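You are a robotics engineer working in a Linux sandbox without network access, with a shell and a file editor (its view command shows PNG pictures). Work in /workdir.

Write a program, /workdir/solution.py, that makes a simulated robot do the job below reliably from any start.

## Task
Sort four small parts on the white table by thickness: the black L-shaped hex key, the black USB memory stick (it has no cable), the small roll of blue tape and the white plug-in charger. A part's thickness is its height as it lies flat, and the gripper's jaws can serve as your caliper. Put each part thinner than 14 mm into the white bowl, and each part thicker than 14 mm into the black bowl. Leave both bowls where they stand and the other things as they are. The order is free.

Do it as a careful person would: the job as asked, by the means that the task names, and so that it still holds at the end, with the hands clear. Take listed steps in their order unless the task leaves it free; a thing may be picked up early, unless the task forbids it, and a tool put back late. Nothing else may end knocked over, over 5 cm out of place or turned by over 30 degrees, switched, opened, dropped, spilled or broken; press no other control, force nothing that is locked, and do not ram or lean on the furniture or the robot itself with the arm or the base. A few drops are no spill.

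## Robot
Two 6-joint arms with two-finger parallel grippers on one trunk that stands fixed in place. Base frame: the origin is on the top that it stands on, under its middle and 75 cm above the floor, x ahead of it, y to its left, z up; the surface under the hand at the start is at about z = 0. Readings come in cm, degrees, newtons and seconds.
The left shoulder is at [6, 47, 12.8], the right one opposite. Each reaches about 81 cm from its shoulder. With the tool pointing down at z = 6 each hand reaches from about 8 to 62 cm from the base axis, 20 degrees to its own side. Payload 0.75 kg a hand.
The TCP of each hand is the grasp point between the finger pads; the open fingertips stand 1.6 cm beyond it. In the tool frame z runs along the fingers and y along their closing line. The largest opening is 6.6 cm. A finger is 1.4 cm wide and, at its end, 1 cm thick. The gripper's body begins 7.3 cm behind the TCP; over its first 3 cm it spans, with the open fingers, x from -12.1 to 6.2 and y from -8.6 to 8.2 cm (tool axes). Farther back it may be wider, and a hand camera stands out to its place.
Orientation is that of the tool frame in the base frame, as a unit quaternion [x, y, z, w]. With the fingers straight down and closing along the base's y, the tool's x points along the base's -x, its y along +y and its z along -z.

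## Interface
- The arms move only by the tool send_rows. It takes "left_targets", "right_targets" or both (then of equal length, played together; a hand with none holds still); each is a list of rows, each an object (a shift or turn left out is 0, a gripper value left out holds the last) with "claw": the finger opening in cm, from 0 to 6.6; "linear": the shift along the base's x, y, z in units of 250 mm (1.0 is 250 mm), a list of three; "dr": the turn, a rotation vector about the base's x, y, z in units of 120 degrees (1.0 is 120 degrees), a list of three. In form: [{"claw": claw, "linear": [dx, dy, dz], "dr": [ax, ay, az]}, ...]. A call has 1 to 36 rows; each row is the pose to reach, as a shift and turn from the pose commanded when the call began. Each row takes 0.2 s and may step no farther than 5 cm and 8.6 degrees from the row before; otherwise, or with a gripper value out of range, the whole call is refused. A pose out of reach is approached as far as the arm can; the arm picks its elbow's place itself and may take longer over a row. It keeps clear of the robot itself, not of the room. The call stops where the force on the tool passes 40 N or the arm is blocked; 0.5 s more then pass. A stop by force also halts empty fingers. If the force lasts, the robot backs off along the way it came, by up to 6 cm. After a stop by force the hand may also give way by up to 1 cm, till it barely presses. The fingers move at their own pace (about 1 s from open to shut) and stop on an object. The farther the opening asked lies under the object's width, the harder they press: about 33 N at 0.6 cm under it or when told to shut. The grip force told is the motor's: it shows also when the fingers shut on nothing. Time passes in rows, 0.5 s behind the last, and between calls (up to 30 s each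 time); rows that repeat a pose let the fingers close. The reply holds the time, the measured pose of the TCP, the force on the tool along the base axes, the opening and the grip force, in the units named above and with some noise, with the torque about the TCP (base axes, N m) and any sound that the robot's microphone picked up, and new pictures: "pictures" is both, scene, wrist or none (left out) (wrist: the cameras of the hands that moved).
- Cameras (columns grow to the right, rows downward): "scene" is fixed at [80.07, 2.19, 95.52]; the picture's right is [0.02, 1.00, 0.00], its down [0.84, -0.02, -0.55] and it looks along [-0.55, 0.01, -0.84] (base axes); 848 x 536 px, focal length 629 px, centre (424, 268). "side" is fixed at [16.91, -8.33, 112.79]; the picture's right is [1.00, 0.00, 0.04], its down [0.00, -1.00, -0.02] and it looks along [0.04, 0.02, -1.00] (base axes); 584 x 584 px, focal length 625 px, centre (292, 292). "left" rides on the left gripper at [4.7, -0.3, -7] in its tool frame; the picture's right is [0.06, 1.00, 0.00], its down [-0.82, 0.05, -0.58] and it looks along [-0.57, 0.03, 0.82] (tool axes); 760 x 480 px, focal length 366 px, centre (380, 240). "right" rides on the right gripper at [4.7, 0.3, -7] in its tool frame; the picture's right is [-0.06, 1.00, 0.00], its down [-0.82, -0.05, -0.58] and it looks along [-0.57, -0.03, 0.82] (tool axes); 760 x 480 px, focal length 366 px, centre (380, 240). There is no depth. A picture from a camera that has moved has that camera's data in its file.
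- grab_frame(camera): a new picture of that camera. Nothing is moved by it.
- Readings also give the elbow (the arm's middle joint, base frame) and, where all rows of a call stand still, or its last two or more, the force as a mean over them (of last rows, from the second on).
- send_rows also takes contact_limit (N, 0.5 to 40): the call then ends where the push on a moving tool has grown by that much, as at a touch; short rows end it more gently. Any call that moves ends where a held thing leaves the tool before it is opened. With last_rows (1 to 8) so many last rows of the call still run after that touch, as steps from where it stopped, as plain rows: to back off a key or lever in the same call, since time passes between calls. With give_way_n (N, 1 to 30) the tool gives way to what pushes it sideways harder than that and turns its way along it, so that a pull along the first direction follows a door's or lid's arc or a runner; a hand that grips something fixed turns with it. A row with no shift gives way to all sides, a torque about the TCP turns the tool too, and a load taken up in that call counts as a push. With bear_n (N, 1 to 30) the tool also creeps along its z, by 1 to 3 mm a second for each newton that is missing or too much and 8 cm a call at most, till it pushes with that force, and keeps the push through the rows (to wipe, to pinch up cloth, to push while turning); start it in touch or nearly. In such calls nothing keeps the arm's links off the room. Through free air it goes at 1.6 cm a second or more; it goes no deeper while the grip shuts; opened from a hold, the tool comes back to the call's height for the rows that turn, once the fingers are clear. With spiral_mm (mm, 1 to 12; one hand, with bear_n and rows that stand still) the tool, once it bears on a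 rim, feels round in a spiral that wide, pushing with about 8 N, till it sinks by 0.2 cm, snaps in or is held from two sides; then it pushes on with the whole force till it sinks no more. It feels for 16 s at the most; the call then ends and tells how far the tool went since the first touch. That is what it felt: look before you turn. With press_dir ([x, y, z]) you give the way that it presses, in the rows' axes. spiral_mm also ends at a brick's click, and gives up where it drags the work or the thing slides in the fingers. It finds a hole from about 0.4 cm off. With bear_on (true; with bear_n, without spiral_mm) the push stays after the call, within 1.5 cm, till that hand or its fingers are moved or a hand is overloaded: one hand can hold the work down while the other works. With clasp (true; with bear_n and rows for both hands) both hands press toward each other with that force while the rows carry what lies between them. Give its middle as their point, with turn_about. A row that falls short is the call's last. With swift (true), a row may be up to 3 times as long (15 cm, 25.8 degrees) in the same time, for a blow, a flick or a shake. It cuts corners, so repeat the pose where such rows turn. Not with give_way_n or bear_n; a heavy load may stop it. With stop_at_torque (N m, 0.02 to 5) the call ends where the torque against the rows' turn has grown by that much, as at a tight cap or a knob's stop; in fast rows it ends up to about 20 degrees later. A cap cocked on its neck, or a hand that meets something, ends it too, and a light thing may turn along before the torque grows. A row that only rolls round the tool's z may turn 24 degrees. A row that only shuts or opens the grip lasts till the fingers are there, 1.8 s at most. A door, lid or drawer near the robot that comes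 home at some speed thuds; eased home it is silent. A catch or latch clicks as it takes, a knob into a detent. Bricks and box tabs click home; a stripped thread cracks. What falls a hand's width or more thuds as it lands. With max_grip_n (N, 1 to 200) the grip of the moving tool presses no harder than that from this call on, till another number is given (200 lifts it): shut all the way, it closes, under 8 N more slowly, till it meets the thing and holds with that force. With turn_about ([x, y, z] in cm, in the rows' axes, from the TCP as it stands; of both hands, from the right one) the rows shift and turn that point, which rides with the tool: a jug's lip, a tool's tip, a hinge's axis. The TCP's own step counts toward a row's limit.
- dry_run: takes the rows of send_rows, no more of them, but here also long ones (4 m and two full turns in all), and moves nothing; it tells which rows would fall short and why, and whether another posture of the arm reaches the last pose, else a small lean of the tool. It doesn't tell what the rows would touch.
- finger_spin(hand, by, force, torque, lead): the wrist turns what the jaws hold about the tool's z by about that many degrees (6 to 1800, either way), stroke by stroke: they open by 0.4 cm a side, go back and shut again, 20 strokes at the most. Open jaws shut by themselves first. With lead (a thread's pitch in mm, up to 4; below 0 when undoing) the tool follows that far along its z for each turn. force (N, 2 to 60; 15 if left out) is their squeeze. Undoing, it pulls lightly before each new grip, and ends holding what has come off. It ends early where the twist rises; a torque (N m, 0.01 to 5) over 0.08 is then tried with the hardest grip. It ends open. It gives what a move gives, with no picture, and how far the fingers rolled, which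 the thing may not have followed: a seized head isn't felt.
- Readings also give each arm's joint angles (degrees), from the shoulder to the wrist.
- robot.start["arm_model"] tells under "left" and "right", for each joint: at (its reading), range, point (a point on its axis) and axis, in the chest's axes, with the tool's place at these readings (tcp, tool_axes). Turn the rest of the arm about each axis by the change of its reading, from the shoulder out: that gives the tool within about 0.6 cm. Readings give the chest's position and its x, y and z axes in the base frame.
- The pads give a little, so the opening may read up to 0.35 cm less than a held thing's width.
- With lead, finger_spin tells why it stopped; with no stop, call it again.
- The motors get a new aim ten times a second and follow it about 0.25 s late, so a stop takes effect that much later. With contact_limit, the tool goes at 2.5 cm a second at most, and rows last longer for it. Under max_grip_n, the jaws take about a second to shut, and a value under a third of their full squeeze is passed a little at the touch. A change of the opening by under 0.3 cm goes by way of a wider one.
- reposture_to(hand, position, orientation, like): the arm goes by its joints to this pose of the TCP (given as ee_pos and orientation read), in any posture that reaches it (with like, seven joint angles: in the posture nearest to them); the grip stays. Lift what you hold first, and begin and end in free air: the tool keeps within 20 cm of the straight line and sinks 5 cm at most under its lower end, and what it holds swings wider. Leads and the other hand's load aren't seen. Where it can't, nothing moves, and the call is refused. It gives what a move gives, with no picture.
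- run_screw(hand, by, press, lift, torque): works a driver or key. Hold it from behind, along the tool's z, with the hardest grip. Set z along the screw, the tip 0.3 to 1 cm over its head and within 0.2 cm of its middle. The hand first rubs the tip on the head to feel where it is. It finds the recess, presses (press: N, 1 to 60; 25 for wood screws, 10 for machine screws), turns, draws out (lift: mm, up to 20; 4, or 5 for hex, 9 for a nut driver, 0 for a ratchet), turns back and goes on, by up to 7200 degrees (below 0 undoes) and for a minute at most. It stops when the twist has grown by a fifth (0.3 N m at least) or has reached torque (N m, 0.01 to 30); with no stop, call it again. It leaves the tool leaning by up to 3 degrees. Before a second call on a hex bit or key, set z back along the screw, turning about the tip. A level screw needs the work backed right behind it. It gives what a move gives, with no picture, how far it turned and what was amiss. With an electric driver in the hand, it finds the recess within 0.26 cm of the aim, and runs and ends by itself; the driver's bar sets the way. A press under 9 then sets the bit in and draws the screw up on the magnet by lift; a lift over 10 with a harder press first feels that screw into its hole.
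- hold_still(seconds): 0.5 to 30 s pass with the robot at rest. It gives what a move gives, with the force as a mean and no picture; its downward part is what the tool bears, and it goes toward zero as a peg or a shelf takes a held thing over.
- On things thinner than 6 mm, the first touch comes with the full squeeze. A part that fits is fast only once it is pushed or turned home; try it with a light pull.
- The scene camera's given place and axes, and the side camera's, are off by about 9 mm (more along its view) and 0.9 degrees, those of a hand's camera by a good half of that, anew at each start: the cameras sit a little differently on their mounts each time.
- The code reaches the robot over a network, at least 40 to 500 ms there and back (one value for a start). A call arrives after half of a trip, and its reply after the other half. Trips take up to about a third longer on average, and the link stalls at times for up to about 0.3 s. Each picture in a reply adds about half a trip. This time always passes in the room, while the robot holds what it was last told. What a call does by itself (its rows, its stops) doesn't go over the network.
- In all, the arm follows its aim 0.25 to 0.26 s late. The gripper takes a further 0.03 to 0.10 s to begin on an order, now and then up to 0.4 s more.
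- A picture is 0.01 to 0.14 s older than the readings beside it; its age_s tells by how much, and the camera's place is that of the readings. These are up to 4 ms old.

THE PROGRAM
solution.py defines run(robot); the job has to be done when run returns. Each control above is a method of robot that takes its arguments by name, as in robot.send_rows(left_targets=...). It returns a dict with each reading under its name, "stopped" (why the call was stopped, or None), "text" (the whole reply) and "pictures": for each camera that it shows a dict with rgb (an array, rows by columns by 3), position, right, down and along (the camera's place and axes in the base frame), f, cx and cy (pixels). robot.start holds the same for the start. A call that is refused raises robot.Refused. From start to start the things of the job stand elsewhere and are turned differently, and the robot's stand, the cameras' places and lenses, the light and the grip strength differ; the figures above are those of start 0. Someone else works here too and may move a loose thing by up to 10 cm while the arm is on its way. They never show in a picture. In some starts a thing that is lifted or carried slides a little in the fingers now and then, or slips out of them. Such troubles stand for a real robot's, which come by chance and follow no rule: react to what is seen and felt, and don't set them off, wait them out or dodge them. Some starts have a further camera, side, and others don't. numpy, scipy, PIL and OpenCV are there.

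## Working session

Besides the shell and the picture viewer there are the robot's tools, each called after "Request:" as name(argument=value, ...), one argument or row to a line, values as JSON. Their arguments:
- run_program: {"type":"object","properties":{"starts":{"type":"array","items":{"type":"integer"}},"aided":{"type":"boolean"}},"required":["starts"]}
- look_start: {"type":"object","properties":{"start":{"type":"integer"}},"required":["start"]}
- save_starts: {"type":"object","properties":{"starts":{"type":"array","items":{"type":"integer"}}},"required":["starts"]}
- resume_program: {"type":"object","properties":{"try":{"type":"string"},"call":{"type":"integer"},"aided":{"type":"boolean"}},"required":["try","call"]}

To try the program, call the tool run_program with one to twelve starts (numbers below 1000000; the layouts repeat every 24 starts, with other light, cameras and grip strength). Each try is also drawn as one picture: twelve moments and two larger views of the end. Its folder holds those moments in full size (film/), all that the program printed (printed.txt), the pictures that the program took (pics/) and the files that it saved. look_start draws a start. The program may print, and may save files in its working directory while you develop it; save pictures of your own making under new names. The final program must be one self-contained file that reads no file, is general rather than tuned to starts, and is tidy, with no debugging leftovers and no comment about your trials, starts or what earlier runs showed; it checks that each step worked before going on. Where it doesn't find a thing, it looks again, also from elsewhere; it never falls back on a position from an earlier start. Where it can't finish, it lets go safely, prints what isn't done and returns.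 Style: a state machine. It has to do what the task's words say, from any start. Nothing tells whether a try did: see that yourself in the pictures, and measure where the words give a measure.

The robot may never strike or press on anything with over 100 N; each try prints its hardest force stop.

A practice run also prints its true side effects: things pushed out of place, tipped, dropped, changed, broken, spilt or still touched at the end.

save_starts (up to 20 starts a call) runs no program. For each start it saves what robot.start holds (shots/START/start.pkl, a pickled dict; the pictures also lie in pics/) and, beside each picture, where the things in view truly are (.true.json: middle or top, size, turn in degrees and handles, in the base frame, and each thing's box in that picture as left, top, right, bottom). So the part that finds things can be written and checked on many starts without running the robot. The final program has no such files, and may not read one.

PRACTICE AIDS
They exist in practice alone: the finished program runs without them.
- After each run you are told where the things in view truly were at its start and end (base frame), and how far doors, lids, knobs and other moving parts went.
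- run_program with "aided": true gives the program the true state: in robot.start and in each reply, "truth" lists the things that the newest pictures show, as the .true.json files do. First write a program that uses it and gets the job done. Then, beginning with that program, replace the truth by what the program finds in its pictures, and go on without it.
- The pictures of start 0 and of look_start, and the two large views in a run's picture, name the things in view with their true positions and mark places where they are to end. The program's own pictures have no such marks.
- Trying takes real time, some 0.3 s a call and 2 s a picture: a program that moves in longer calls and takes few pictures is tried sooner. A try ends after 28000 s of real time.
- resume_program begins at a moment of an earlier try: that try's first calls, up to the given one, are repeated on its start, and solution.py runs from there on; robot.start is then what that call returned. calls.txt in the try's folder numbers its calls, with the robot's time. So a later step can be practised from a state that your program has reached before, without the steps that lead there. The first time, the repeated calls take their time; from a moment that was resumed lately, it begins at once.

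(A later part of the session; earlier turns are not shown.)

```bash
cd /workdir; mkdir -p dev; cat > dev/tab.py <<'E'
import json,pickle,glob,collections
names=collections.Counter()
for s in range(40):
    st=pickle.load(open(f'shots/{s}/start.pkl','rb'))
    T={}
    for c in ['scene','side','left','right']:
        try:
            for t in json.load(open(f'shots/{s}/pics/000_{c}.true.json'))['things']:
                T.setdefault(t['name'],dict(t,cams=[]))['cams'].append(c[:2])
        except FileNotFoundError: pass
    for n in T: names[n]+=1
    print(s,list(st['pictures']),st['left_ee_pos'],st['right_ee_pos'],st['pictures']['scene']['position'],st['pictures']['scene']['f'],st['pictures']['right']['f'])
    for n in ['hex key','usb stick','insulating tape','usb charger','cereal bowl','takeout bowl']:
        t=T.get(n)
        print('   ',n,t and (t['centre'],t.get('size'),t.get('yaw'),t.get('tilt'),t['cams']))
print(names)
E
python3 dev/tab.py
```

```text
0 ['scene', 'right', 'left', 'side'] [30.01, 46.96, 32.59] [27.99, -39.11, 35.46] [80.07  2.19 95.52] 629.4 365.5
    hex key ([17.6, -36.8, 0.3], [9.5, 3.6, 0.5], -45.0, 0, ['sc', 'si', 'le', 'ri'])
    usb stick ([12.7, -24.9, 0.5], [5.8, 1.8, 0.9], -52.0, 0, ['sc', 'si', 'le', 'ri'])
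    insulating tape ([5.9, -12.7, 1.0], [6.2, 6.2, 1.9], -40.0, 0, ['sc', 'si', 'le', 'ri'])
    usb charger ([22.4, -5.9, 1.2], [6.0, 3.6, 2.4], -150.0, 0, ['sc', 'si', 'le', 'ri'])
    cereal bowl ([32.3, -24.8, 3.4], [15.0, 14.8, 6.8], -9.0, 0, ['sc', 'si', 'le', 'ri'])
    takeout bowl ([46.2, -4.1, 3.5], [17.1, 17.1, 7.0], 100.0, 0, ['sc', 'si', 'le', 'ri'])
1 ['scene', 'right', 'left', 'side'] [34.55, 7.97, 25.42] [30.7, -17.66, 25.64] [ 79.89 -41.4   68.75] 726.1 365.5
    hex key ([23.3, -27.9, 0.3], [9.5, 3.6, 0.5], 55.0, 0, ['sc', 'si', 'le', 'ri'])
    usb stick ([27.0, -16.5, 0.5], [5.8, 1.8, 0.9], 18.0, 0, ['sc', 'si', 'le', 'ri'])
    insulating tape ([18.9, 2.3, 1.0], [6.2, 6.2, 1.9], 136.0, 0, ['sc', 'si', 'le', 'ri'])
    usb charger ([27.0, 15.6, 1.2], [6.0, 3.6, 2.4], -70.0, 0, ['sc', 'si', 'le', 'ri'])
    cereal bowl ([43.2, -17.1, 3.4], [15.0, 14.8, 6.8], -176.0, 0, ['sc', 'si', 'le', 'ri'])
    takeout bowl ([42.4, 7.6, 3.5], [17.1, 17.1, 7.0], 83.0, 0, ['sc', 'si', 'le', 'ri'])
2 ['scene', 'right', 'left', 'side'] [31.95, 15.38, 25.55] [33.45, -11.67, 25.53] [-26.87 -48.49  73.38] 602.0 365.5
    hex key ([10.5, -19.4, 0.3], [9.5, 3.6, 0.5], -91.0, 0, ['sc', 'si', 'le', 'ri'])
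    usb stick ([11.8, -1.9, 0.5], [5.8, 1.8, 0.9], 73.0, 0, ['sc', 'si', 'le', 'ri'])
    insulating tape ([10.5, 7.3, 1.0], [6.2, 6.2, 1.9], -120.0, 0, ['sc', 'si', 'le', 'ri'])
    usb charger ([13.5, 18.6, 1.2], [6.0, 3.6, 2.4], -159.0, 0, ['sc', 'si', 'le', 'ri'])
    cereal bowl ([24.9, -14.2, 3.4], [15.0, 14.8, 6.8], 73.0, 0, ['sc', 'si', 'le', 'ri'])
    takeout bowl ([40.2, 8.3, 3.5], [17.1, 17.1, 7.0], -3.0, 0, ['sc', 'si', 'le', 'ri'])
3 ['scene', 'right', 'left', 'side'] [39.66, 47.08, 28.82] [29.33, -29.88, 29.25] [89.55  5.77 80.94] 631.2 365.5
    hex key ([13.6, -27.7, 0.3], [9.5, 3.6, 0.5], -150.0, 0, ['sc', 'si', 'le', 'ri'])
    usb stick ([12.4, -19.0, 0.5], [5.8, 1.8, 0.9], 71.0, 0, ['sc', 'si', 'le', 'ri'])
    insulating tape ([24.2, 0.1, 1.0], [6.2, 6.2, 1.9], -118.0, 0, ['sc', 'si', 'le', 'ri'])
    usb charger ([13.3, 5.2, 1.2], [6.0, 3.6, 2.4], 19.0, 0, ['sc', 'si', 'le', 'ri'])
    cereal bowl ([34.2, -29.0, 3.4], [15.0, 14.8, 6.8], 59.0, 0, ['sc', 'si', 'le', 'ri'])
    takeout bowl ([43.0, 7.8, 3.5], [17.1, 17.1, 7.0], 14.0, 0, ['sc', 'si', 'le', 'ri'])
4 ['scene', 'right', 'left', 'side'] [30.02, 47.05, 30.96] [29.78, -36.17, 31.38] [-24.29 -24.05  95.19] 606.2 365.5
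    hex key ([11.8, -35.1, 0.3], [9.5, 3.6, 0.5], 14.0, 0, ['sc', 'si', 'le', 'ri'])
    usb stick ([13.3, -18.6, 0.5], [5.8, 1.8, 0.9], 100.0, 0, ['sc', 'si', 'le', 'ri'])
    insulating tape ([18.6, -8.9, 1.0], [6.2, 6.2, 1.9], 69.0, 0, ['sc', 'si', 'le', 'ri'])
    usb charger ([14.0, 0.4, 1.2], [6.0, 3.6, 2.4], 137.0, 0, ['sc', 'si', 'le', 'ri'])
    cereal bowl ([31.2, -25.8, 3.4], [15.0, 14.8, 6.8], 87.0, 0, ['sc', 'si', 'le', 'ri'])
    takeout bowl ([43.6, -2.1, 3.5], [17.1, 17.1, 7.0], 99.0, 0, ['sc', 'si', 'le', 'ri'])
5 ['scene', 'right', 'left', 'side'] [39.65, 47.01, 25.16] [38.27, -36.7, 25.68] [-4.18 64.52 85.61] 736.3 365.5
    hex key ([17.0, -32.0, 0.3], [9.5, 3.6, 0.5], -167.0, 0, ['sc', 'si', 'le', 'ri'])
    usb stick ([18.5, -14.9, 0.5], [5.8, 1.8, 0.9], -95.0, 0, ['sc', 'si', 'le', 'ri'])
    insulating tape ([9.6, -5.1, 1.0], [6.2, 6.2, 1.9], 85.0, 0, ['sc', 'si', 'le', 'ri'])
    usb charger ([9.1, 7.9, 1.2], [6.0, 3.6, 2.4], -40.0, 0, ['sc', 'si', 'le', 'ri'])
    cereal bowl ([30.8, -14.0, 3.4], [15.0, 14.8, 6.8], 0.0, 0, ['sc', 'si', 'le', 'ri'])
    takeout bowl ([39.0, 8.7, 3.5], [17.1, 17.1, 7.0], -151.0, 0, ['sc', 'si', 'le', 'ri'])
6 ['scene', 'right', 'left', 'side'] [33.98, 9.94, 25.48] [29.93, -18.95, 25.7] [-44.74 -65.16 100.15] 736.3 365.5
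    hex key ([13.6, -18.2, 0.3], [9.5, 3.6, 0.5], 11.0, 0, ['sc', 'si', 'le', 'ri'])
    usb stick ([22.4, -8.5, 0.5], [5.8, 1.8, 0.9], -151.0, 0, ['sc', 'si', 'le', 'ri'])
    insulating tape ([31.9, -0.2, 1.0], [6.2, 6.2, 1.9], 118.0, 0, ['sc', 'si', 'le', 'ri'])
    usb charger ([18.0, 15.3, 1.2], [6.0, 3.6, 2.4], 169.0, 0, ['sc', 'si', 'le', 'ri'])
    cereal bowl ([40.8, -18.5, 3.4], [15.0, 14.8, 6.8], 0.0, 0, ['sc', 'si', 'le', 'ri'])
    takeout bowl ([52.0, 8.6, 3.5], [17.1, 17.1, 7.0], -20.0, 0, ['sc', 'si', 'le', 'ri'])
7 ['scene', 'right', 'left', 'side'] [32.51, 14.14, 25.54] [30.97, -17.25, 25.59] [-29.23 -45.94  76.59] 638.3 365.5
    hex key ([15.5, -21.3, 0.3], [9.5, 3.6, 0.5], 72.0, 0, ['sc', 'si', 'le', 'ri'])
    usb stick ([9.9, -2.5, 0.5], [5.8, 1.8, 0.9], 90.0, 0, ['sc', 'si', 'le', 'ri'])
    insulating tape ([16.9, 3.9, 1.0], [6.2, 6.2, 1.9], -75.0, 0, ['sc', 'si', 'le', 'ri'])
    usb charger ([22.6, 16.3, 1.2], [6.0, 3.6, 2.4], -11.0, 0, ['sc', 'si', 'le', 'ri'])
    cereal bowl ([28.3, -15.4, 3.4], [15.0, 14.8, 6.8], 96.0, 0, ['sc', 'si', 'le', 'ri'])
    takeout bowl ([39.1, 7.4, 3.5], [17.1, 17.1, 7.0], -81.0, 0, ['sc', 'si', 'le', 'ri'])
8 ['scene', 'right', 'left', 'side'] [39.62, 47.04, 25.23] [37.68, -31.87, 25.68] [75.57 37.49 83.42] 693.3 365.5
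    hex key ([25.8, -35.1, 0.3], [9.5, 3.6, 0.5], 169.0, 0, ['sc', 'si', 'le', 'ri'])
    usb stick ([12.3, -14.6, 0.5], [5.8, 1.8, 0.9], -167.0, 0, ['sc', 'si', 'le', 'ri'])
    insulating tape ([12.2, -6.3, 1.0], [6.2, 6.2, 1.9], -10.0, 0, ['sc', 'si', 'le', 'ri'])
    usb charger ([21.2, 6.3, 1.2], [6.0, 3.6, 2.4], -76.0, 0, ['sc', 'si', 'le', 'ri'])
    cereal bowl ([37.8, -15.2, 3.4], [15.0, 14.8, 6.8], -178.0, 0, ['sc', 'si', 'le', 'ri'])
    takeout bowl ([38.8, 8.6, 3.5], [17.1, 17.1, 7.0], 2.0, 0, ['sc', 'si', 'le', 'ri'])
9 ['scene', 'right', 'left', 'side'] [30.02, 47.05, 31.46] [35.97, -42.24, 31.8] [ 95.7  -19.68  70.94] 615.2 365.5
    hex key ([26.9, -33.9, 0.3], [9.5, 3.6, 0.5], -153.0, 0, ['sc', 'si', 'le', 'ri'])
    usb stick ([18.1, -25.0, 0.5], [5.8, 1.8, 0.9], -77.0, 0, ['sc', 'si', 'le', 'ri'])
    insulating tape ([17.0, -2.4, 1.0], [6.2, 6.2, 1.9], 177.0, 0, ['sc', 'si', 'le', 'ri'])
    usb charger ([19.8, 4.8, 1.2], [6.0, 3.6, 2.4], -162.0, 0, ['sc', 'si', 'le', 'ri'])
    cereal bowl ([38.1, -17.1, 3.4], [15.0, 14.8, 6.8], 85.0, 0, ['sc', 'si', 'le', 'ri'])
    takeout bowl ([39.2, 8.4, 3.5], [17.1, 17.1, 7.0], -72.0, 0, ['sc', 'si', 'le', 'ri'])
10 ['scene', 'right', 'left', 'side'] [30.03, 46.97, 32.63] [29.0, -37.7, 35.26] [64.98 69.44 66.05] 695.5 365.5
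    hex key ([6.0, -29.2, 0.3], [9.5, 3.6, 0.5], 141.0, 0, ['sc', 'si', 'le', 'ri'])
    usb stick ([6.5, -17.2, 0.5], [5.8, 1.8, 0.9], 46.0, 0, ['sc', 'si', 'le', 'ri'])
    insulating tape ([14.1, -5.8, 1.0], [6.2, 6.2, 1.9], -98.0, 0, ['sc', 'si', 'le', 'ri'])
    usb charger ([8.4, 6.7, 1.2], [6.0, 3.6, 2.4], 103.0, 0, ['sc', 'si', 'le', 'ri'])
    cereal bowl ([26.3, -28.5, 3.4], [15.0, 14.8, 6.8], 87.0, 0, ['sc', 'si', 'le', 'ri'])
    takeout bowl ([44.6, 2.4, 3.5], [17.1, 17.1, 7.0], 22.0, 0, ['sc', 'si', 'le', 'ri'])
11 ['scene', 'right', 'left', 'side'] [27.33, 9.85, 29.44] [26.6, -11.6, 29.88] [ 44.75 -69.52  71.96] 736.3 365.5
    hex key ([16.6, -18.2, 0.3], [9.5, 3.6, 0.5], -1.0, 0, ['sc', 'si', 'le', 'ri'])
    usb stick ([12.4, -9.3, 0.5], [5.8, 1.8, 0.9], -11.0, 0, ['sc', 'si', 'le', 'ri'])
    insulating tape ([14.0, 0.2, 1.0], [6.2, 6.2, 1.9], -4.0, 0, ['sc', 'si', 'le', 'ri'])
    usb charger ([22.7, 16.7, 1.2], [6.0, 3.6, 2.4], 133.0, 0, ['sc', 'si', 'le', 'ri'])
    cereal bowl ([40.8, -14.0, 3.4], [15.0, 14.8, 6.8], 0.0, 0, ['sc', 'si', 'le', 'ri'])
    takeout bowl ([53.9, 10.5, 3.5], [17.1, 17.1, 7.0], 178.0, 0, ['sc', 'si', 'le', 'ri'])
12 ['scene', 'right', 'left', 'side'] [35.0, 5.98, 25.42] [34.17, -24.11, 25.64] [ 80.66 -31.82  84.1 ] 704.1 365.5
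    hex key ([35.4, -29.5, 0.3], [9.5, 3.6, 0.5], 111.0, 0, ['sc', 'si', 'le', 'ri'])
    usb stick ([22.2, -12.9, 0.5], [5.8, 1.8, 0.9], -62.0, 0, ['sc', 'si', 'le', 'ri'])
    insulating tape ([27.0, -0.2, 1.0], [6.2, 6.2, 1.9], -1.0, 0, ['sc', 'si', 'le', 'ri'])
    usb charger ([22.6, 10.5, 1.2], [6.0, 3.6, 2.4], 15.0, 0, ['sc', 'si', 'le', 'ri'])
    cereal bowl ([44.0, -15.2, 3.4], [15.0, 14.8, 6.8], -3.0, 0, ['sc', 'si', 'le', 'ri'])
    takeout bowl ([47.3, 10.2, 3.5], [17.1, 17.1, 7.0], -165.0, 0, ['sc', 'si', 'le', 'ri'])
13 ['scene', 'right', 'left', 'side'] [29.0, 2.18, 25.46] [41.32, -42.33, 25.71] [ 84.04 -10.27  82.31] 677.9 365.5
    hex key ([12.9, -30.2, 0.3], [9.5, 3.6, 0.5], 72.0, 0, ['sc', 'si', 'le', 'ri'])
    usb stick ([18.4, -19.4, 0.5], [5.8, 1.8, 0.9], -44.0, 0, ['sc', 'si', 'le', 'ri'])
    insulating tape ([15.7, -5.4, 1.0], [6.2, 6.2, 1.9], 84.0, 0, ['sc', 'si', 'le', 'ri'])
    usb charger ([23.1, 4.2, 1.2], [6.0, 3.6, 2.4], 113.0, 0, ['sc', 'si', 'le', 'ri'])
    cereal bowl ([35.5, -19.9, 3.4], [15.0, 14.8, 6.8], 108.0, 0, ['sc', 'si', 'le', 'ri'])
    takeout bowl ([40.0, 9.5, 3.5], [17.1, 17.1, 7.0], 14.0, 0, ['sc', 'si', 'le', 'ri'])
14 ['scene', 'right', 'left', 'side'] [39.69, 47.05, 29.15] [34.12, -43.12, 29.55] [-33.59 -35.4   84.39] 644.8 365.5
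    hex key ([13.6, -35.7, 0.3], [9.5, 3.6, 0.5], 11.0, 0, ['sc', 'si', 'le', 'ri'])
    usb stick ([20.6, -22.1, 0.5], [5.8, 1.8, 0.9], 57.0, 0, ['sc', 'si', 'le', 'ri'])
    insulating tape ([9.1, -7.5, 1.0], [6.2, 6.2, 1.9], 11.0, 0, ['sc', 'si', 'le', 'ri'])
    usb charger ([11.9, 5.5, 1.2], [6.0, 3.6, 2.4], -138.0, 0, ['sc', 'si', 'le', 'ri'])
    cereal bowl ([33.2, -24.0, 3.4], [15.0, 14.8, 6.8], 0.0, 0, ['sc', 'si', 'le', 'ri'])
    takeout bowl ([40.9, -2.1, 3.5], [17.1, 17.1, 7.0], -29.0, 0, ['sc', 'si', 'le', 'ri'])
15 ['scene', 'right', 'left', 'side'] [33.72, 10.99, 25.5] [31.29, -16.68, 29.77] [-25.1  -38.8   80.89] 679.5 365.5
    hex key ([19.7, -17.7, 0.3], [9.5, 3.6, 0.5], -121.0, 0, ['sc', 'si', 'le', 'ri'])
    usb stick ([9.3, -11.8, 0.5], [5.8, 1.8, 0.9], 120.0, 0, ['sc', 'si', 'le', 'ri'])
    insulating tape ([10.7, 0.9, 1.0], [6.2, 6.2, 1.9], -14.0, 0, ['sc', 'si', 'le', 'ri'])
    usb charger ([8.9, 20.0, 1.2], [6.0, 3.6, 2.4], -94.0, 0, ['sc', 'si', 'le', 'ri'])
    cereal bowl ([32.6, -14.0, 3.4], [15.0, 14.8, 6.8], 0.0, 0, ['sc', 'si', 'le', 'ri'])
    takeout bowl ([32.4, 8.4, 3.5], [17.1, 17.1, 7.0], 45.0, 0, ['sc', 'si', 'le', 'ri'])
16 ['scene', 'right', 'left', 'side'] [34.22, 9.22, 25.49] [30.82, -17.45, 28.39] [100.51   6.53  69.16] 614.8 365.5
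    hex key ([15.7, -15.6, 0.3], [9.5, 3.6, 0.5], 47.0, 0, ['sc', 'si', 'le', 'ri'])
    usb stick ([18.1, -6.6, 0.5], [5.8, 1.8, 0.9], 66.0, 0, ['sc', 'si', 'le', 'ri'])
    insulating tape ([27.1, -4.1, 1.0], [6.2, 6.2, 1.9], -29.0, 0, ['sc', 'si', 'le', 'ri'])
    usb charger ([15.2, 16.8, 1.2], [6.0, 3.6, 2.4], -165.0, 0, ['sc', 'si', 'le', 'ri'])
    cereal bowl ([42.6, -15.8, 3.4], [15.0, 14.8, 6.8], 5.0, 0, ['sc', 'si', 'le', 'ri'])
    takeout bowl ([52.8, 8.2, 3.5], [17.1, 17.1, 7.0], -25.0, 0, ['sc', 'si', 'le', 'ri'])
17 ['scene', 'right', 'left', 'side'] [33.07, 12.73, 25.54] [32.06, -15.1, 25.59] [-21.89  53.43  72.64] 736.3 365.5
    hex key ([20.5, -18.5, 0.3], [9.5, 3.6, 0.5], 11.0, 0, ['sc', 'si', 'le', 'ri'])
    usb stick ([10.0, -9.2, 0.5], [5.8, 1.8, 0.9], -39.0, 0, ['sc', 'si', 'le', 'ri'])
    insulating tape ([10.1, 4.5, 1.0], [6.2, 6.2, 1.9], -175.0, 0, ['sc', 'si', 'le', 'ri'])
    usb charger ([13.5, 22.1, 1.2], [6.0, 3.6, 2.4], 180.0, 0, ['sc', 'si', 'le', 'ri'])
    cereal bowl ([36.2, -16.4, 3.4], [15.0, 14.8, 6.8], -88.0, 0, ['sc', 'si', 'le', 'ri'])
    takeout bowl ([40.9, 8.2, 3.5], [17.1, 17.1, 7.0], -120.0, 0, ['sc', 'si', 'le', 'ri'])
18 ['scene', 'right', 'left', 'side'] [39.7, 46.96, 28.57] [33.89, -34.61, 29.04] [81.61 19.92 86.77] 655.2 365.5
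    hex key ([15.4, -35.6, 0.3], [9.5, 3.6, 0.5], 58.0, 0, ['sc', 'si', 'le', 'ri'])
    usb stick ([15.7, -13.4, 0.5], [5.8, 1.8, 0.9], -168.0, 0, ['sc', 'si', 'le', 'ri'])
    insulating tape ([20.9, -4.2, 1.0], [6.2, 6.2, 1.9], -162.0, 0, ['sc', 'si', 'le', 'ri'])
    usb charger ([9.6, 6.4, 1.2], [6.0, 3.6, 2.4], -76.0, 0, ['sc', 'si', 'le', 'ri'])
    cereal bowl ([28.7, -19.0, 3.4], [15.0, 14.8, 6.8], 0.0, 0, ['sc', 'si', 'le', 'ri'])
    takeout bowl ([42.1, 4.0, 3.5], [17.1, 17.1, 7.0], -173.0, 0, ['sc', 'si', 'le', 'ri'])
19 ['scene', 'right', 'left', 'side'] [33.7, 11.2, 25.51] [28.69, -20.9, 30.84] [-47.6  -45.88  71.55] 736.3 365.5
    hex key ([1.2, -16.9, 0.3], [9.5, 3.6, 0.5], 163.0, 0, ['sc', 'si', 'le', 'ri'])
    usb stick ([9.5, -11.1, 0.5], [5.8, 1.8, 0.9], -9.0, 0, ['sc', 'si', 'le', 'ri'])
    insulating tape ([10.6, 6.6, 1.0], [6.2, 6.2, 1.9], -133.0, 0, ['sc', 'si', 'le', 'ri'])
    usb charger ([23.9, 18.4, 1.2], [6.0, 3.6, 2.4], 163.0, 0, ['sc', 'si', 'le', 'ri'])
    cereal bowl ([17.7, -22.2, 3.4], [15.0, 14.8, 6.8], -94.0, 0, ['sc', 'si', 'le', 'ri'])
    takeout bowl ([39.2, 10.0, 3.5], [17.1, 17.1, 7.0], 83.0, 0, ['sc', 'si', 'le', 'ri'])
20 ['scene', 'right', 'left', 'side'] [31.34, 16.58, 25.56] [33.11, -12.62, 25.55] [-40.71 -70.19 101.67] 736.3 365.5
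    hex key ([5.8, -20.6, 0.3], [9.5, 3.6, 0.5], 130.0, 0, ['sc', 'si', 'le', 'ri'])
    usb stick ([11.7, -0.8, 0.5], [5.8, 1.8, 0.9], 112.0, 0, ['sc', 'si', 'le', 'ri'])
    insulating tape ([19.6, 4.1, 1.0], [6.2, 6.2, 1.9], -136.0, 0, ['sc', 'si', 'le', 'ri'])
    usb charger ([12.3, 21.8, 1.2], [6.0, 3.6, 2.4], -9.0, 0, ['sc', 'si', 'le', 'ri'])
    cereal bowl ([31.7, -14.0, 3.4], [15.0, 14.8, 6.8], 0.0, 0, ['sc', 'si', 'le', 'ri'])
    takeout bowl ([42.7, 6.5, 3.5], [17.1, 17.1, 7.0], -62.0, 0, ['sc', 'si', 'le', 'ri'])
21 ['scene', 'right', 'left', 'side'] [39.69, 47.04, 30.27] [35.99, -37.66, 30.68] [65.56 51.54 86.62] 664.8 365.5
    hex key ([22.8, -35.7, 0.3], [9.5, 3.6, 0.5], -179.0, 0, ['sc', 'si', 'le', 'ri'])
    usb stick ([17.4, -20.7, 0.5], [5.8, 1.8, 0.9], 53.0, 0, ['sc', 'si', 'le', 'ri'])
    insulating tape ([9.0, -10.6, 1.0], [6.2, 6.2, 1.9], 45.0, 0, ['sc', 'si', 'le', 'ri'])
    usb charger ([13.7, -0.4, 1.2], [6.0, 3.6, 2.4], 85.0, 0, ['sc', 'si', 'le', 'ri'])
    cereal bowl ([38.0, -32.2, 3.4], [15.0, 14.8, 6.8], -83.0, 0, ['sc', 'si', 'le', 'ri'])
    takeout bowl ([51.8, -5.1, 3.5], [17.1, 17.1, 7.0], -143.0, 0, ['sc', 'si', 'le', 'ri'])
22 ['scene', 'right', 'left', 'side'] [39.68, 47.04, 28.37] [37.0, -47.01, 28.85] [86.55 -9.73 87.65] 568.0 365.5
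    hex key ([15.9, -36.1, 0.3], [9.5, 3.6, 0.5], 86.0, 0, ['sc', 'si', 'le', 'ri'])
    usb stick ([8.8, -20.9, 0.5], [5.8, 1.8, 0.9], 41.0, 0, ['sc', 'si', 'le', 'ri'])
    insulating tape ([12.4, -4.9, 1.0], [6.2, 6.2, 1.9], -134.0, 0, ['sc', 'si', 'le', 'ri'])
    usb charger ([19.5, 3.8, 1.2], [6.0, 3.6, 2.4], -90.0, 0, ['sc', 'si', 'le', 'ri'])
    cereal bowl ([35.0, -20.1, 3.4], [15.0, 14.8, 6.8], 178.0, 0, ['sc', 'si', 'le', 'ri'])
    takeout bowl ([42.5, 1.0, 3.5], [17.1, 17.1, 7.0], 17.0, 0, ['sc', 'si', 'le', 'ri'])
23 ['scene', 'right', 'left', 'side'] [39.68, 46.96, 28.74] [34.82, -34.12, 29.19] [-52.57 -21.77  62.93] 729.9 365.5
    hex key ([18.6, -31.9, 0.3], [9.5, 3.6, 0.5], 122.0, 0, ['sc', 'si', 'le', 'ri'])
    usb stick ([13.7, -13.7, 0.5], [5.8, 1.8, 0.9], 139.0, 0, ['sc', 'si', 'le', 'ri'])
    insulating tape ([24.1, -5.3, 1.0], [6.2, 6.2, 1.9], 119.0, 0, ['sc', 'si', 'le', 'ri'])
    usb charger ([11.1, 1.0, 1.2], [6.0, 3.6, 2.4], -154.0, 0, ['sc', 'si', 'le', 'ri'])
    cereal bowl ([33.2, -24.9, 3.4], [15.0, 14.8, 6.8], 7.0, 0, ['sc', 'si', 'le', 'ri'])
    takeout bowl ([46.8, 2.7, 3.5], [17.1, 17.1, 7.0], -171.0, 0, ['sc', 'si', 'le', 'ri'])
24 ['scene', 'right', 'left', 'side'] [39.62, 46.95, 25.21] [38.49, -41.15, 25.66] [79.91 15.   94.59] 647.6 365.5
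    hex key ([17.6, -36.8, 0.3], [9.5, 3.6, 0.5], -45.0, 0, ['sc', 'si', 'le', 'ri'])
    usb stick ([12.7, -24.9, 0.5], [5.8, 1.8, 0.9], -52.0, 0, ['sc', 'si', 'le', 'ri'])
    insulating tape ([5.9, -12.7, 1.0], [6.2, 6.2, 1.9], -40.0, 0, ['sc', 'si', 'le', 'ri'])
    usb charger ([22.4, -5.9, 1.2], [6.0, 3.6, 2.4], -150.0, 0, ['sc', 'si', 'le', 'ri'])
    cereal bowl ([32.3, -24.8, 3.4], [15.0, 14.8, 6.8], -9.0, 0, ['sc', 'si', 'le', 'ri'])
    takeout bowl ([46.2, -4.1, 3.5], [17.1, 17.1, 7.0], 100.0, 0, ['sc', 'si', 'le', 'ri'])
25 ['scene', 'right', 'left', 'side'] [27.95, 7.88, 28.29] [30.22, -18.53, 25.68] [ 66.47 -59.53  64.97] 736.3 365.5
    hex key ([23.3, -27.9, 0.3], [9.5, 3.6, 0.5], 55.0, 0, ['sc', 'si', 'le', 'ri'])
    usb stick ([27.0, -16.5, 0.5], [5.8, 1.8, 0.9], 18.0, 0, ['sc', 'si', 'le', 'ri'])
    insulating tape ([18.9, 2.3, 1.0], [6.2, 6.2, 1.9], 136.0, 0, ['sc', 'si', 'le', 'ri'])
    usb charger ([27.0, 15.6, 1.2], [6.0, 3.6, 2.4], -70.0, 0, ['sc', 'si', 'le', 'ri'])
    cereal bowl ([43.2, -17.1, 3.4], [15.0, 14.8, 6.8], -176.0, 0, ['sc', 'si', 'le', 'ri'])
    takeout bowl ([42.4, 7.6, 3.5], [17.1, 17.1, 7.0], 83.0, 0, ['sc', 'si', 'le', 'ri'])
26 ['scene', 'right', 'left', 'side'] [32.31, 14.61, 25.52] [32.61, -13.87, 25.54] [-54.69 -80.12 137.56] 736.3 365.5
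    hex key ([10.5, -19.4, 0.3], [9.5, 3.6, 0.5], -91.0, 0, ['sc', 'si', 'le', 'ri'])
    usb stick ([11.8, -1.9, 0.5], [5.8, 1.8, 0.9], 73.0, 0, ['sc', 'si', 'le', 'ri'])
    insulating tape ([10.5, 7.3, 1.0], [6.2, 6.2, 1.9], -120.0, 0, ['sc', 'si', 'le', 'ri'])
    usb charger ([13.5, 18.6, 1.2], [6.0, 3.6, 2.4], -159.0, 0, ['sc', 'si', 'le', 'ri'])
    cereal bowl ([24.9, -14.2, 3.4], [15.0, 14.8, 6.8], 73.0, 0, ['sc', 'si', 'le', 'ri'])
    takeout bowl ([40.2, 8.3, 3.5], [17.1, 17.1, 7.0], -3.0, 0, ['sc', 'si', 'le', 'ri'])
27 ['scene', 'right', 'left', 'side'] [30.04, 47.05, 32.6] [29.31, -34.0, 35.9] [90.52 88.69 79.22] 736.3 365.5
    hex key ([13.6, -27.7, 0.3], [9.5, 3.6, 0.5], -150.0, 0, ['sc', 'si', 'le', 'ri'])
    usb stick ([12.4, -19.0, 0.5], [5.8, 1.8, 0.9], 71.0, 0, ['sc', 'si', 'le', 'ri'])
    insulating tape ([24.2, 0.1, 1.0], [6.2, 6.2, 1.9], -118.0, 0, ['sc', 'si', 'le', 'ri'])
    usb charger ([13.3, 5.2, 1.2], [6.0, 3.6, 2.4], 19.0, 0, ['sc', 'si', 'le', 'ri'])
    cereal bowl ([34.2, -29.0, 3.4], [15.0, 14.8, 6.8], 59.0, 0, ['sc', 'si', 'le', 'ri'])
    takeout bowl ([43.0, 7.8, 3.5], [17.1, 17.1, 7.0], 14.0, 0, ['sc', 'si', 'le', 'ri'])
28 ['scene', 'right', 'left', 'side'] [39.69, 47.06, 28.68] [33.4, -41.53, 29.15] [87.31 15.65 84.08] 609.6 365.5
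    hex key ([11.8, -35.1, 0.3], [9.5, 3.6, 0.5], 14.0, 0, ['sc', 'si', 'le', 'ri'])
    usb stick ([13.3, -18.6, 0.5], [5.8, 1.8, 0.9], 100.0, 0, ['sc', 'si', 'le', 'ri'])
    insulating tape ([18.6, -8.9, 1.0], [6.2, 6.2, 1.9], 69.0, 0, ['sc', 'si', 'le', 'ri'])
    usb charger ([14.0, 0.4, 1.2], [6.0, 3.6, 2.4], 137.0, 0, ['sc', 'si', 'le', 'ri'])
    cereal bowl ([31.2, -25.8, 3.4], [15.0, 14.8, 6.8], 87.0, 0, ['sc', 'si', 'le', 'ri'])
    takeout bowl ([43.6, -2.1, 3.5], [17.1, 17.1, 7.0], 99.0, 0, ['sc', 'si', 'le', 'ri'])
29 ['scene', 'right', 'left', 'side'] [39.66, 47.01, 25.16] [34.06, -40.33, 25.75] [ 0.49 66.15 86.09] 712.0 365.5
    hex key ([17.0, -32.0, 0.3], [9.5, 3.6, 0.5], -167.0, 0, ['sc', 'si', 'le', 'ri'])
    usb stick ([18.5, -14.9, 0.5], [5.8, 1.8, 0.9], -95.0, 0, ['sc', 'si', 'le', 'ri'])
    insulating tape ([9.6, -5.1, 1.0], [6.2, 6.2, 1.9], 85.0, 0, ['sc', 'si', 'le', 'ri'])
    usb charger ([9.1, 7.9, 1.2], [6.0, 3.6, 2.4], -40.0, 0, ['sc', 'si', 'le', 'ri'])
    cereal bowl ([30.8, -14.0, 3.4], [15.0, 14.8, 6.8], 0.0, 0, ['sc', 'si', 'le', 'ri'])
    takeout bowl ([39.0, 8.7, 3.5], [17.1, 17.1, 7.0], -151.0, 0, ['sc', 'si', 'le', 'ri'])
30 ['scene', 'right', 'left', 'side'] [34.64, 7.7, 25.43] [30.09, -18.69, 30.15] [ 87.96 -92.8   79.32] 736.3 365.5
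    hex key ([13.6, -18.2, 0.3], [9.5, 3.6, 0.5], 11.0, 0, ['sc', 'si', 'le', 'ri'])
    usb stick ([22.4, -8.5, 0.5], [5.8, 1.8, 0.9], -151.0, 0, ['sc', 'si', 'le', 'ri'])
    insulating tape ([31.9, -0.2, 1.0], [6.2, 6.2, 1.9], 118.0, 0, ['sc', 'si', 'le', 'ri'])
    usb charger ([18.0, 15.3, 1.2], [6.0, 3.6, 2.4], 169.0, 0, ['sc', 'si', 'le', 'ri'])
    cereal bowl ([40.8, -18.5, 3.4], [15.0, 14.8, 6.8], 0.0, 0, ['sc', 'si', 'le', 'ri'])
    takeout bowl ([52.0, 8.6, 3.5], [17.1, 17.1, 7.0], -20.0, 0, ['sc', 'si', 'le', 'ri'])
31 ['scene', 'right', 'left', 'side'] [28.18, 7.03, 29.77] [31.31, -16.64, 25.56] [-25.85 -61.38 115.37] 736.3 365.5
    hex key ([15.5, -21.3, 0.3], [9.5, 3.6, 0.5], 72.0, 0, ['sc', 'si', 'le', 'ri'])
    usb stick ([9.9, -2.5, 0.5], [5.8, 1.8, 0.9], 90.0, 0, ['sc', 'si', 'le', 'ri'])
    insulating tape ([16.9, 3.9, 1.0], [6.2, 6.2, 1.9], -75.0, 0, ['sc', 'si', 'le', 'ri'])
    usb charger ([22.6, 16.3, 1.2], [6.0, 3.6, 2.4], -11.0, 0, ['sc', 'si', 'le', 'ri'])
    cereal bowl ([28.3, -15.4, 3.4], [15.0, 14.8, 6.8], 96.0, 0, ['sc', 'si', 'le', 'ri'])
    takeout bowl ([39.1, 7.4, 3.5], [17.1, 17.1, 7.0], -81.0, 0, ['sc', 'si', 'le', 'ri'])
32 ['scene', 'right', 'left', 'side'] [39.63, 47.04, 25.32] [35.74, -35.77, 25.74] [93.22  0.99 72.55] 604.9 365.5
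    hex key ([25.8, -35.1, 0.3], [9.5, 3.6, 0.5], 169.0, 0, ['sc', 'si', 'le', 'ri'])
    usb stick ([12.3, -14.6, 0.5], [5.8, 1.8, 0.9], -167.0, 0, ['sc', 'si', 'le', 'ri'])
    insulating tape ([12.2, -6.3, 1.0], [6.2, 6.2, 1.9], -10.0, 0, ['sc', 'si', 'le', 'ri'])
    usb charger ([21.2, 6.3, 1.2], [6.0, 3.6, 2.4], -76.0, 0, ['sc', 'si', 'le', 'ri'])
    cereal bowl ([37.8, -15.2, 3.4], [15.0, 14.8, 6.8], -178.0, 0, ['sc', 'si', 'le', 'ri'])
    takeout bowl ([38.8, 8.6, 3.5], [17.1, 17.1, 7.0], 2.0, 0, ['sc', 'si', 'le', 'ri'])
33 ['scene', 'right', 'left', 'side'] [29.01, 1.8, 25.42] [26.93, -32.04, 35.13] [-41.11 -42.96 116.8 ] 736.3 365.5
    hex key ([26.9, -33.9, 0.3], [9.5, 3.6, 0.5], -153.0, 0, ['sc', 'si', 'le', 'ri'])
    usb stick ([18.1, -25.0, 0.5], [5.8, 1.8, 0.9], -77.0, 0, ['sc', 'si', 'le', 'ri'])
    insulating tape ([17.0, -2.4, 1.0], [6.2, 6.2, 1.9], 177.0, 0, ['sc', 'si', 'le', 'ri'])
    usb charger ([19.8, 4.8, 1.2], [6.0, 3.6, 2.4], -162.0, 0, ['sc', 'si', 'le', 'ri'])
    cereal bowl ([38.1, -17.1, 3.4], [15.0, 14.8, 6.8], 85.0, 0, ['sc', 'si', 'le', 'ri'])
    takeout bowl ([39.2, 8.4, 3.5], [17.1, 17.1, 7.0], -72.0, 0, ['sc', 'si', 'le', 'ri'])
34 ['scene', 'right', 'left', 'side'] [30.01, 46.96, 32.65] [27.94, -36.68, 33.66] [85.86 -4.04 83.25] 625.2 365.5
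    hex key ([6.0, -29.2, 0.3], [9.5, 3.6, 0.5], 141.0, 0, ['sc', 'si', 'le', 'ri'])
    usb stick ([6.5, -17.2, 0.5], [5.8, 1.8, 0.9], 46.0, 0, ['sc', 'si', 'le', 'ri'])
    insulating tape ([14.1, -5.8, 1.0], [6.2, 6.2, 1.9], -98.0, 0, ['sc', 'si', 'le', 'ri'])
    usb charger ([8.4, 6.7, 1.2], [6.0, 3.6, 2.4], 103.0, 0, ['sc', 'si', 'le', 'ri'])
    cereal bowl ([26.3, -28.5, 3.4], [15.0, 14.8, 6.8], 87.0, 0, ['sc', 'si', 'le', 'ri'])
    takeout bowl ([44.6, 2.4, 3.5], [17.1, 17.1, 7.0], 22.0, 0, ['sc', 'si', 'le', 'ri'])
35 ['scene', 'right', 'left', 'side'] [33.07, 12.75, 25.48] [32.34, -14.51, 25.58] [-31.7  -48.34  68.54] 638.3 365.5
    hex key ([16.6, -18.2, 0.3], [9.5, 3.6, 0.5], -1.0, 0, ['sc', 'si', 'le', 'ri'])
    usb stick ([12.4, -9.3, 0.5], [5.8, 1.8, 0.9], -11.0, 0, ['sc', 'si', 'le', 'ri'])
    insulating tape ([14.0, 0.2, 1.0], [6.2, 6.2, 1.9], -4.0, 0, ['sc', 'si', 'le', 'ri'])
    usb charger ([22.7, 16.7, 1.2], [6.0, 3.6, 2.4], 133.0, 0, ['sc', 'si', 'le', 'ri'])
    cereal bowl ([40.8, -14.0, 3.4], [15.0, 14.8, 6.8], 0.0, 0, ['sc', 'si', 'le', 'ri'])
    takeout bowl ([53.9, 10.5, 3.5], [17.1, 17.1, 7.0], 178.0, 0, ['sc', 'si', 'le', 'ri'])
36 ['scene', 'right', 'left', 'side'] [34.64, 7.61, 25.45] [32.78, -26.0, 28.17] [94.77 -2.98 74.86] 693.1 365.5
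    hex key ([35.4, -29.5, 0.3], [9.5, 3.6, 0.5], 111.0, 0, ['sc', 'si', 'le', 'ri'])
    usb stick ([22.2, -12.9, 0.5], [5.8, 1.8, 0.9], -62.0, 0, ['sc', 'si', 'le', 'ri'])
    insulating tape ([27.0, -0.2, 1.0], [6.2, 6.2, 1.9], -1.0, 0, ['sc', 'si', 'le', 'ri'])
    usb charger ([22.6, 10.5, 1.2], [6.0, 3.6, 2.4], 15.0, 0, ['sc', 'si', 'le', 'ri'])
    cereal bowl ([44.0, -15.2, 3.4], [15.0, 14.8, 6.8], -3.0, 0, ['sc', 'si', 'le', 'ri'])
    takeout bowl ([47.3, 10.2, 3.5], [17.1, 17.1, 7.0], -165.0, 0, ['sc', 'si', 'le', 'ri'])
37 ['scene', 'right', 'left', 'side'] [28.93, 2.52, 25.51] [34.78, -34.41, 28.73] [-46.3  -38.25  65.04] 712.1 365.5
    hex key ([12.9, -30.2, 0.3], [9.5, 3.6, 0.5], 72.0, 0, ['sc', 'si', 'le', 'ri'])
    usb stick ([18.4, -19.4, 0.5], [5.8, 1.8, 0.9], -44.0, 0, ['sc', 'si', 'le', 'ri'])
    insulating tape ([15.7, -5.4, 1.0], [6.2, 6.2, 1.9], 84.0, 0, ['sc', 'si', 'le', 'ri'])
    usb charger ([23.1, 4.2, 1.2], [6.0, 3.6, 2.4], 113.0, 0, ['sc', 'si', 'le', 'ri'])
    cereal bowl ([35.5, -19.9, 3.4], [15.0, 14.8, 6.8], 108.0, 0, ['sc', 'si', 'le', 'ri'])
    takeout bowl ([40.0, 9.5, 3.5], [17.1, 17.1, 7.0], 14.0, 0, ['sc', 'si', 'le', 'ri'])
38 ['scene', 'right', 'left', 'side'] [39.64, 47.07, 25.28] [31.98, -47.63, 25.78] [ 74.25 -34.1   91.  ] 724.2 365.5
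    hex key ([13.6, -35.7, 0.3], [9.5, 3.6, 0.5], 11.0, 0, ['sc', 'si', 'le', 'ri'])
    usb stick ([20.6, -22.1, 0.5], [5.8, 1.8, 0.9], 57.0, 0, ['sc', 'si', 'le', 'ri'])
    insulating tape ([9.1, -7.5, 1.0], [6.2, 6.2, 1.9], 11.0, 0, ['sc', 'si', 'le', 'ri'])
    usb charger ([11.9, 5.5, 1.2], [6.0, 3.6, 2.4], -138.0, 0, ['sc', 'si', 'le', 'ri'])
    cereal bowl ([33.2, -24.0, 3.4], [15.0, 14.8, 6.8], 0.0, 0, ['sc', 'si', 'le', 'ri'])
    takeout bowl ([40.9, -2.1, 3.5], [17.1, 17.1, 7.0], -29.0, 0, ['sc', 'si', 'le', 'ri'])
39 ['scene', 'right', 'left', 'side'] [34.82, 6.8, 25.4] [29.91, -19.04, 25.66] [-20.8  -57.47  66.96] 657.5 365.5
    hex key ([19.7, -17.7, 0.3], [9.5, 3.6, 0.5], -121.0, 0, ['sc', 'si', 'le', 'ri'])
    usb stick ([9.3, -11.8, 0.5], [5.8, 1.8, 0.9], 120.0, 0, ['sc', 'si', 'le', 'ri'])
    insulating tape ([10.7, 0.9, 1.0], [6.2, 6.2, 1.9], -14.0, 0, ['sc', 'si', 'le', 'ri'])
    usb charger ([8.9, 20.0, 1.2], [6.0, 3.6, 2.4], -94.0, 0, ['sc', 'si', 'le', 'ri'])
    cereal bowl ([32.6, -14.0, 3.4], [15.0, 14.8, 6.8], 0.0, 0, ['sc', 'si', 'le', 'ri'])
    takeout bowl ([32.4, 8.4, 3.5], [17.1, 17.1, 7.0], 45.0, 0, ['sc', 'si', 'le', 'ri'])
Counter({'usb stick': 40, 'cereal bowl': 40, 'usb charger': 40, 'takeout bowl': 40, 'insulating tape': 40, 'hex key': 40, 'marker pen': 40, 'onion': 40, 'chilli': 40, 'banana': 36, 'raisin bagel': 33, 'dinner plate': 30, 'paper cup': 26, 'potato': 18, 'wide usb plug': 14, 'long usb cable': 14, 'cross screwdriver': 4, 'tape wad': 1})
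```

```bash
cd /workdir; cat > dev/mont.py <<'E'
import pickle,cv2,numpy as np,sys
for k in range(4):
    ims=[]
    for s in range(6*k,6*k+6):
        st=pickle.load(open(f'shots/{s}/start.pkl','rb'))
        im=st['pictures']['scene']['rgb'][:,:,::-1].copy()
        cv2.putText(im,str(s),(10,30),0,1,(0,0,255),2)
        ims.append(im)
    cv2.imwrite(f'dev/m{k}.jpg',np.vstack([np.hstack(ims[i:i+2]) for i in (0,2,4)]),[1,92])
E
python3 dev/mont.py
```

```text
(no output)
```

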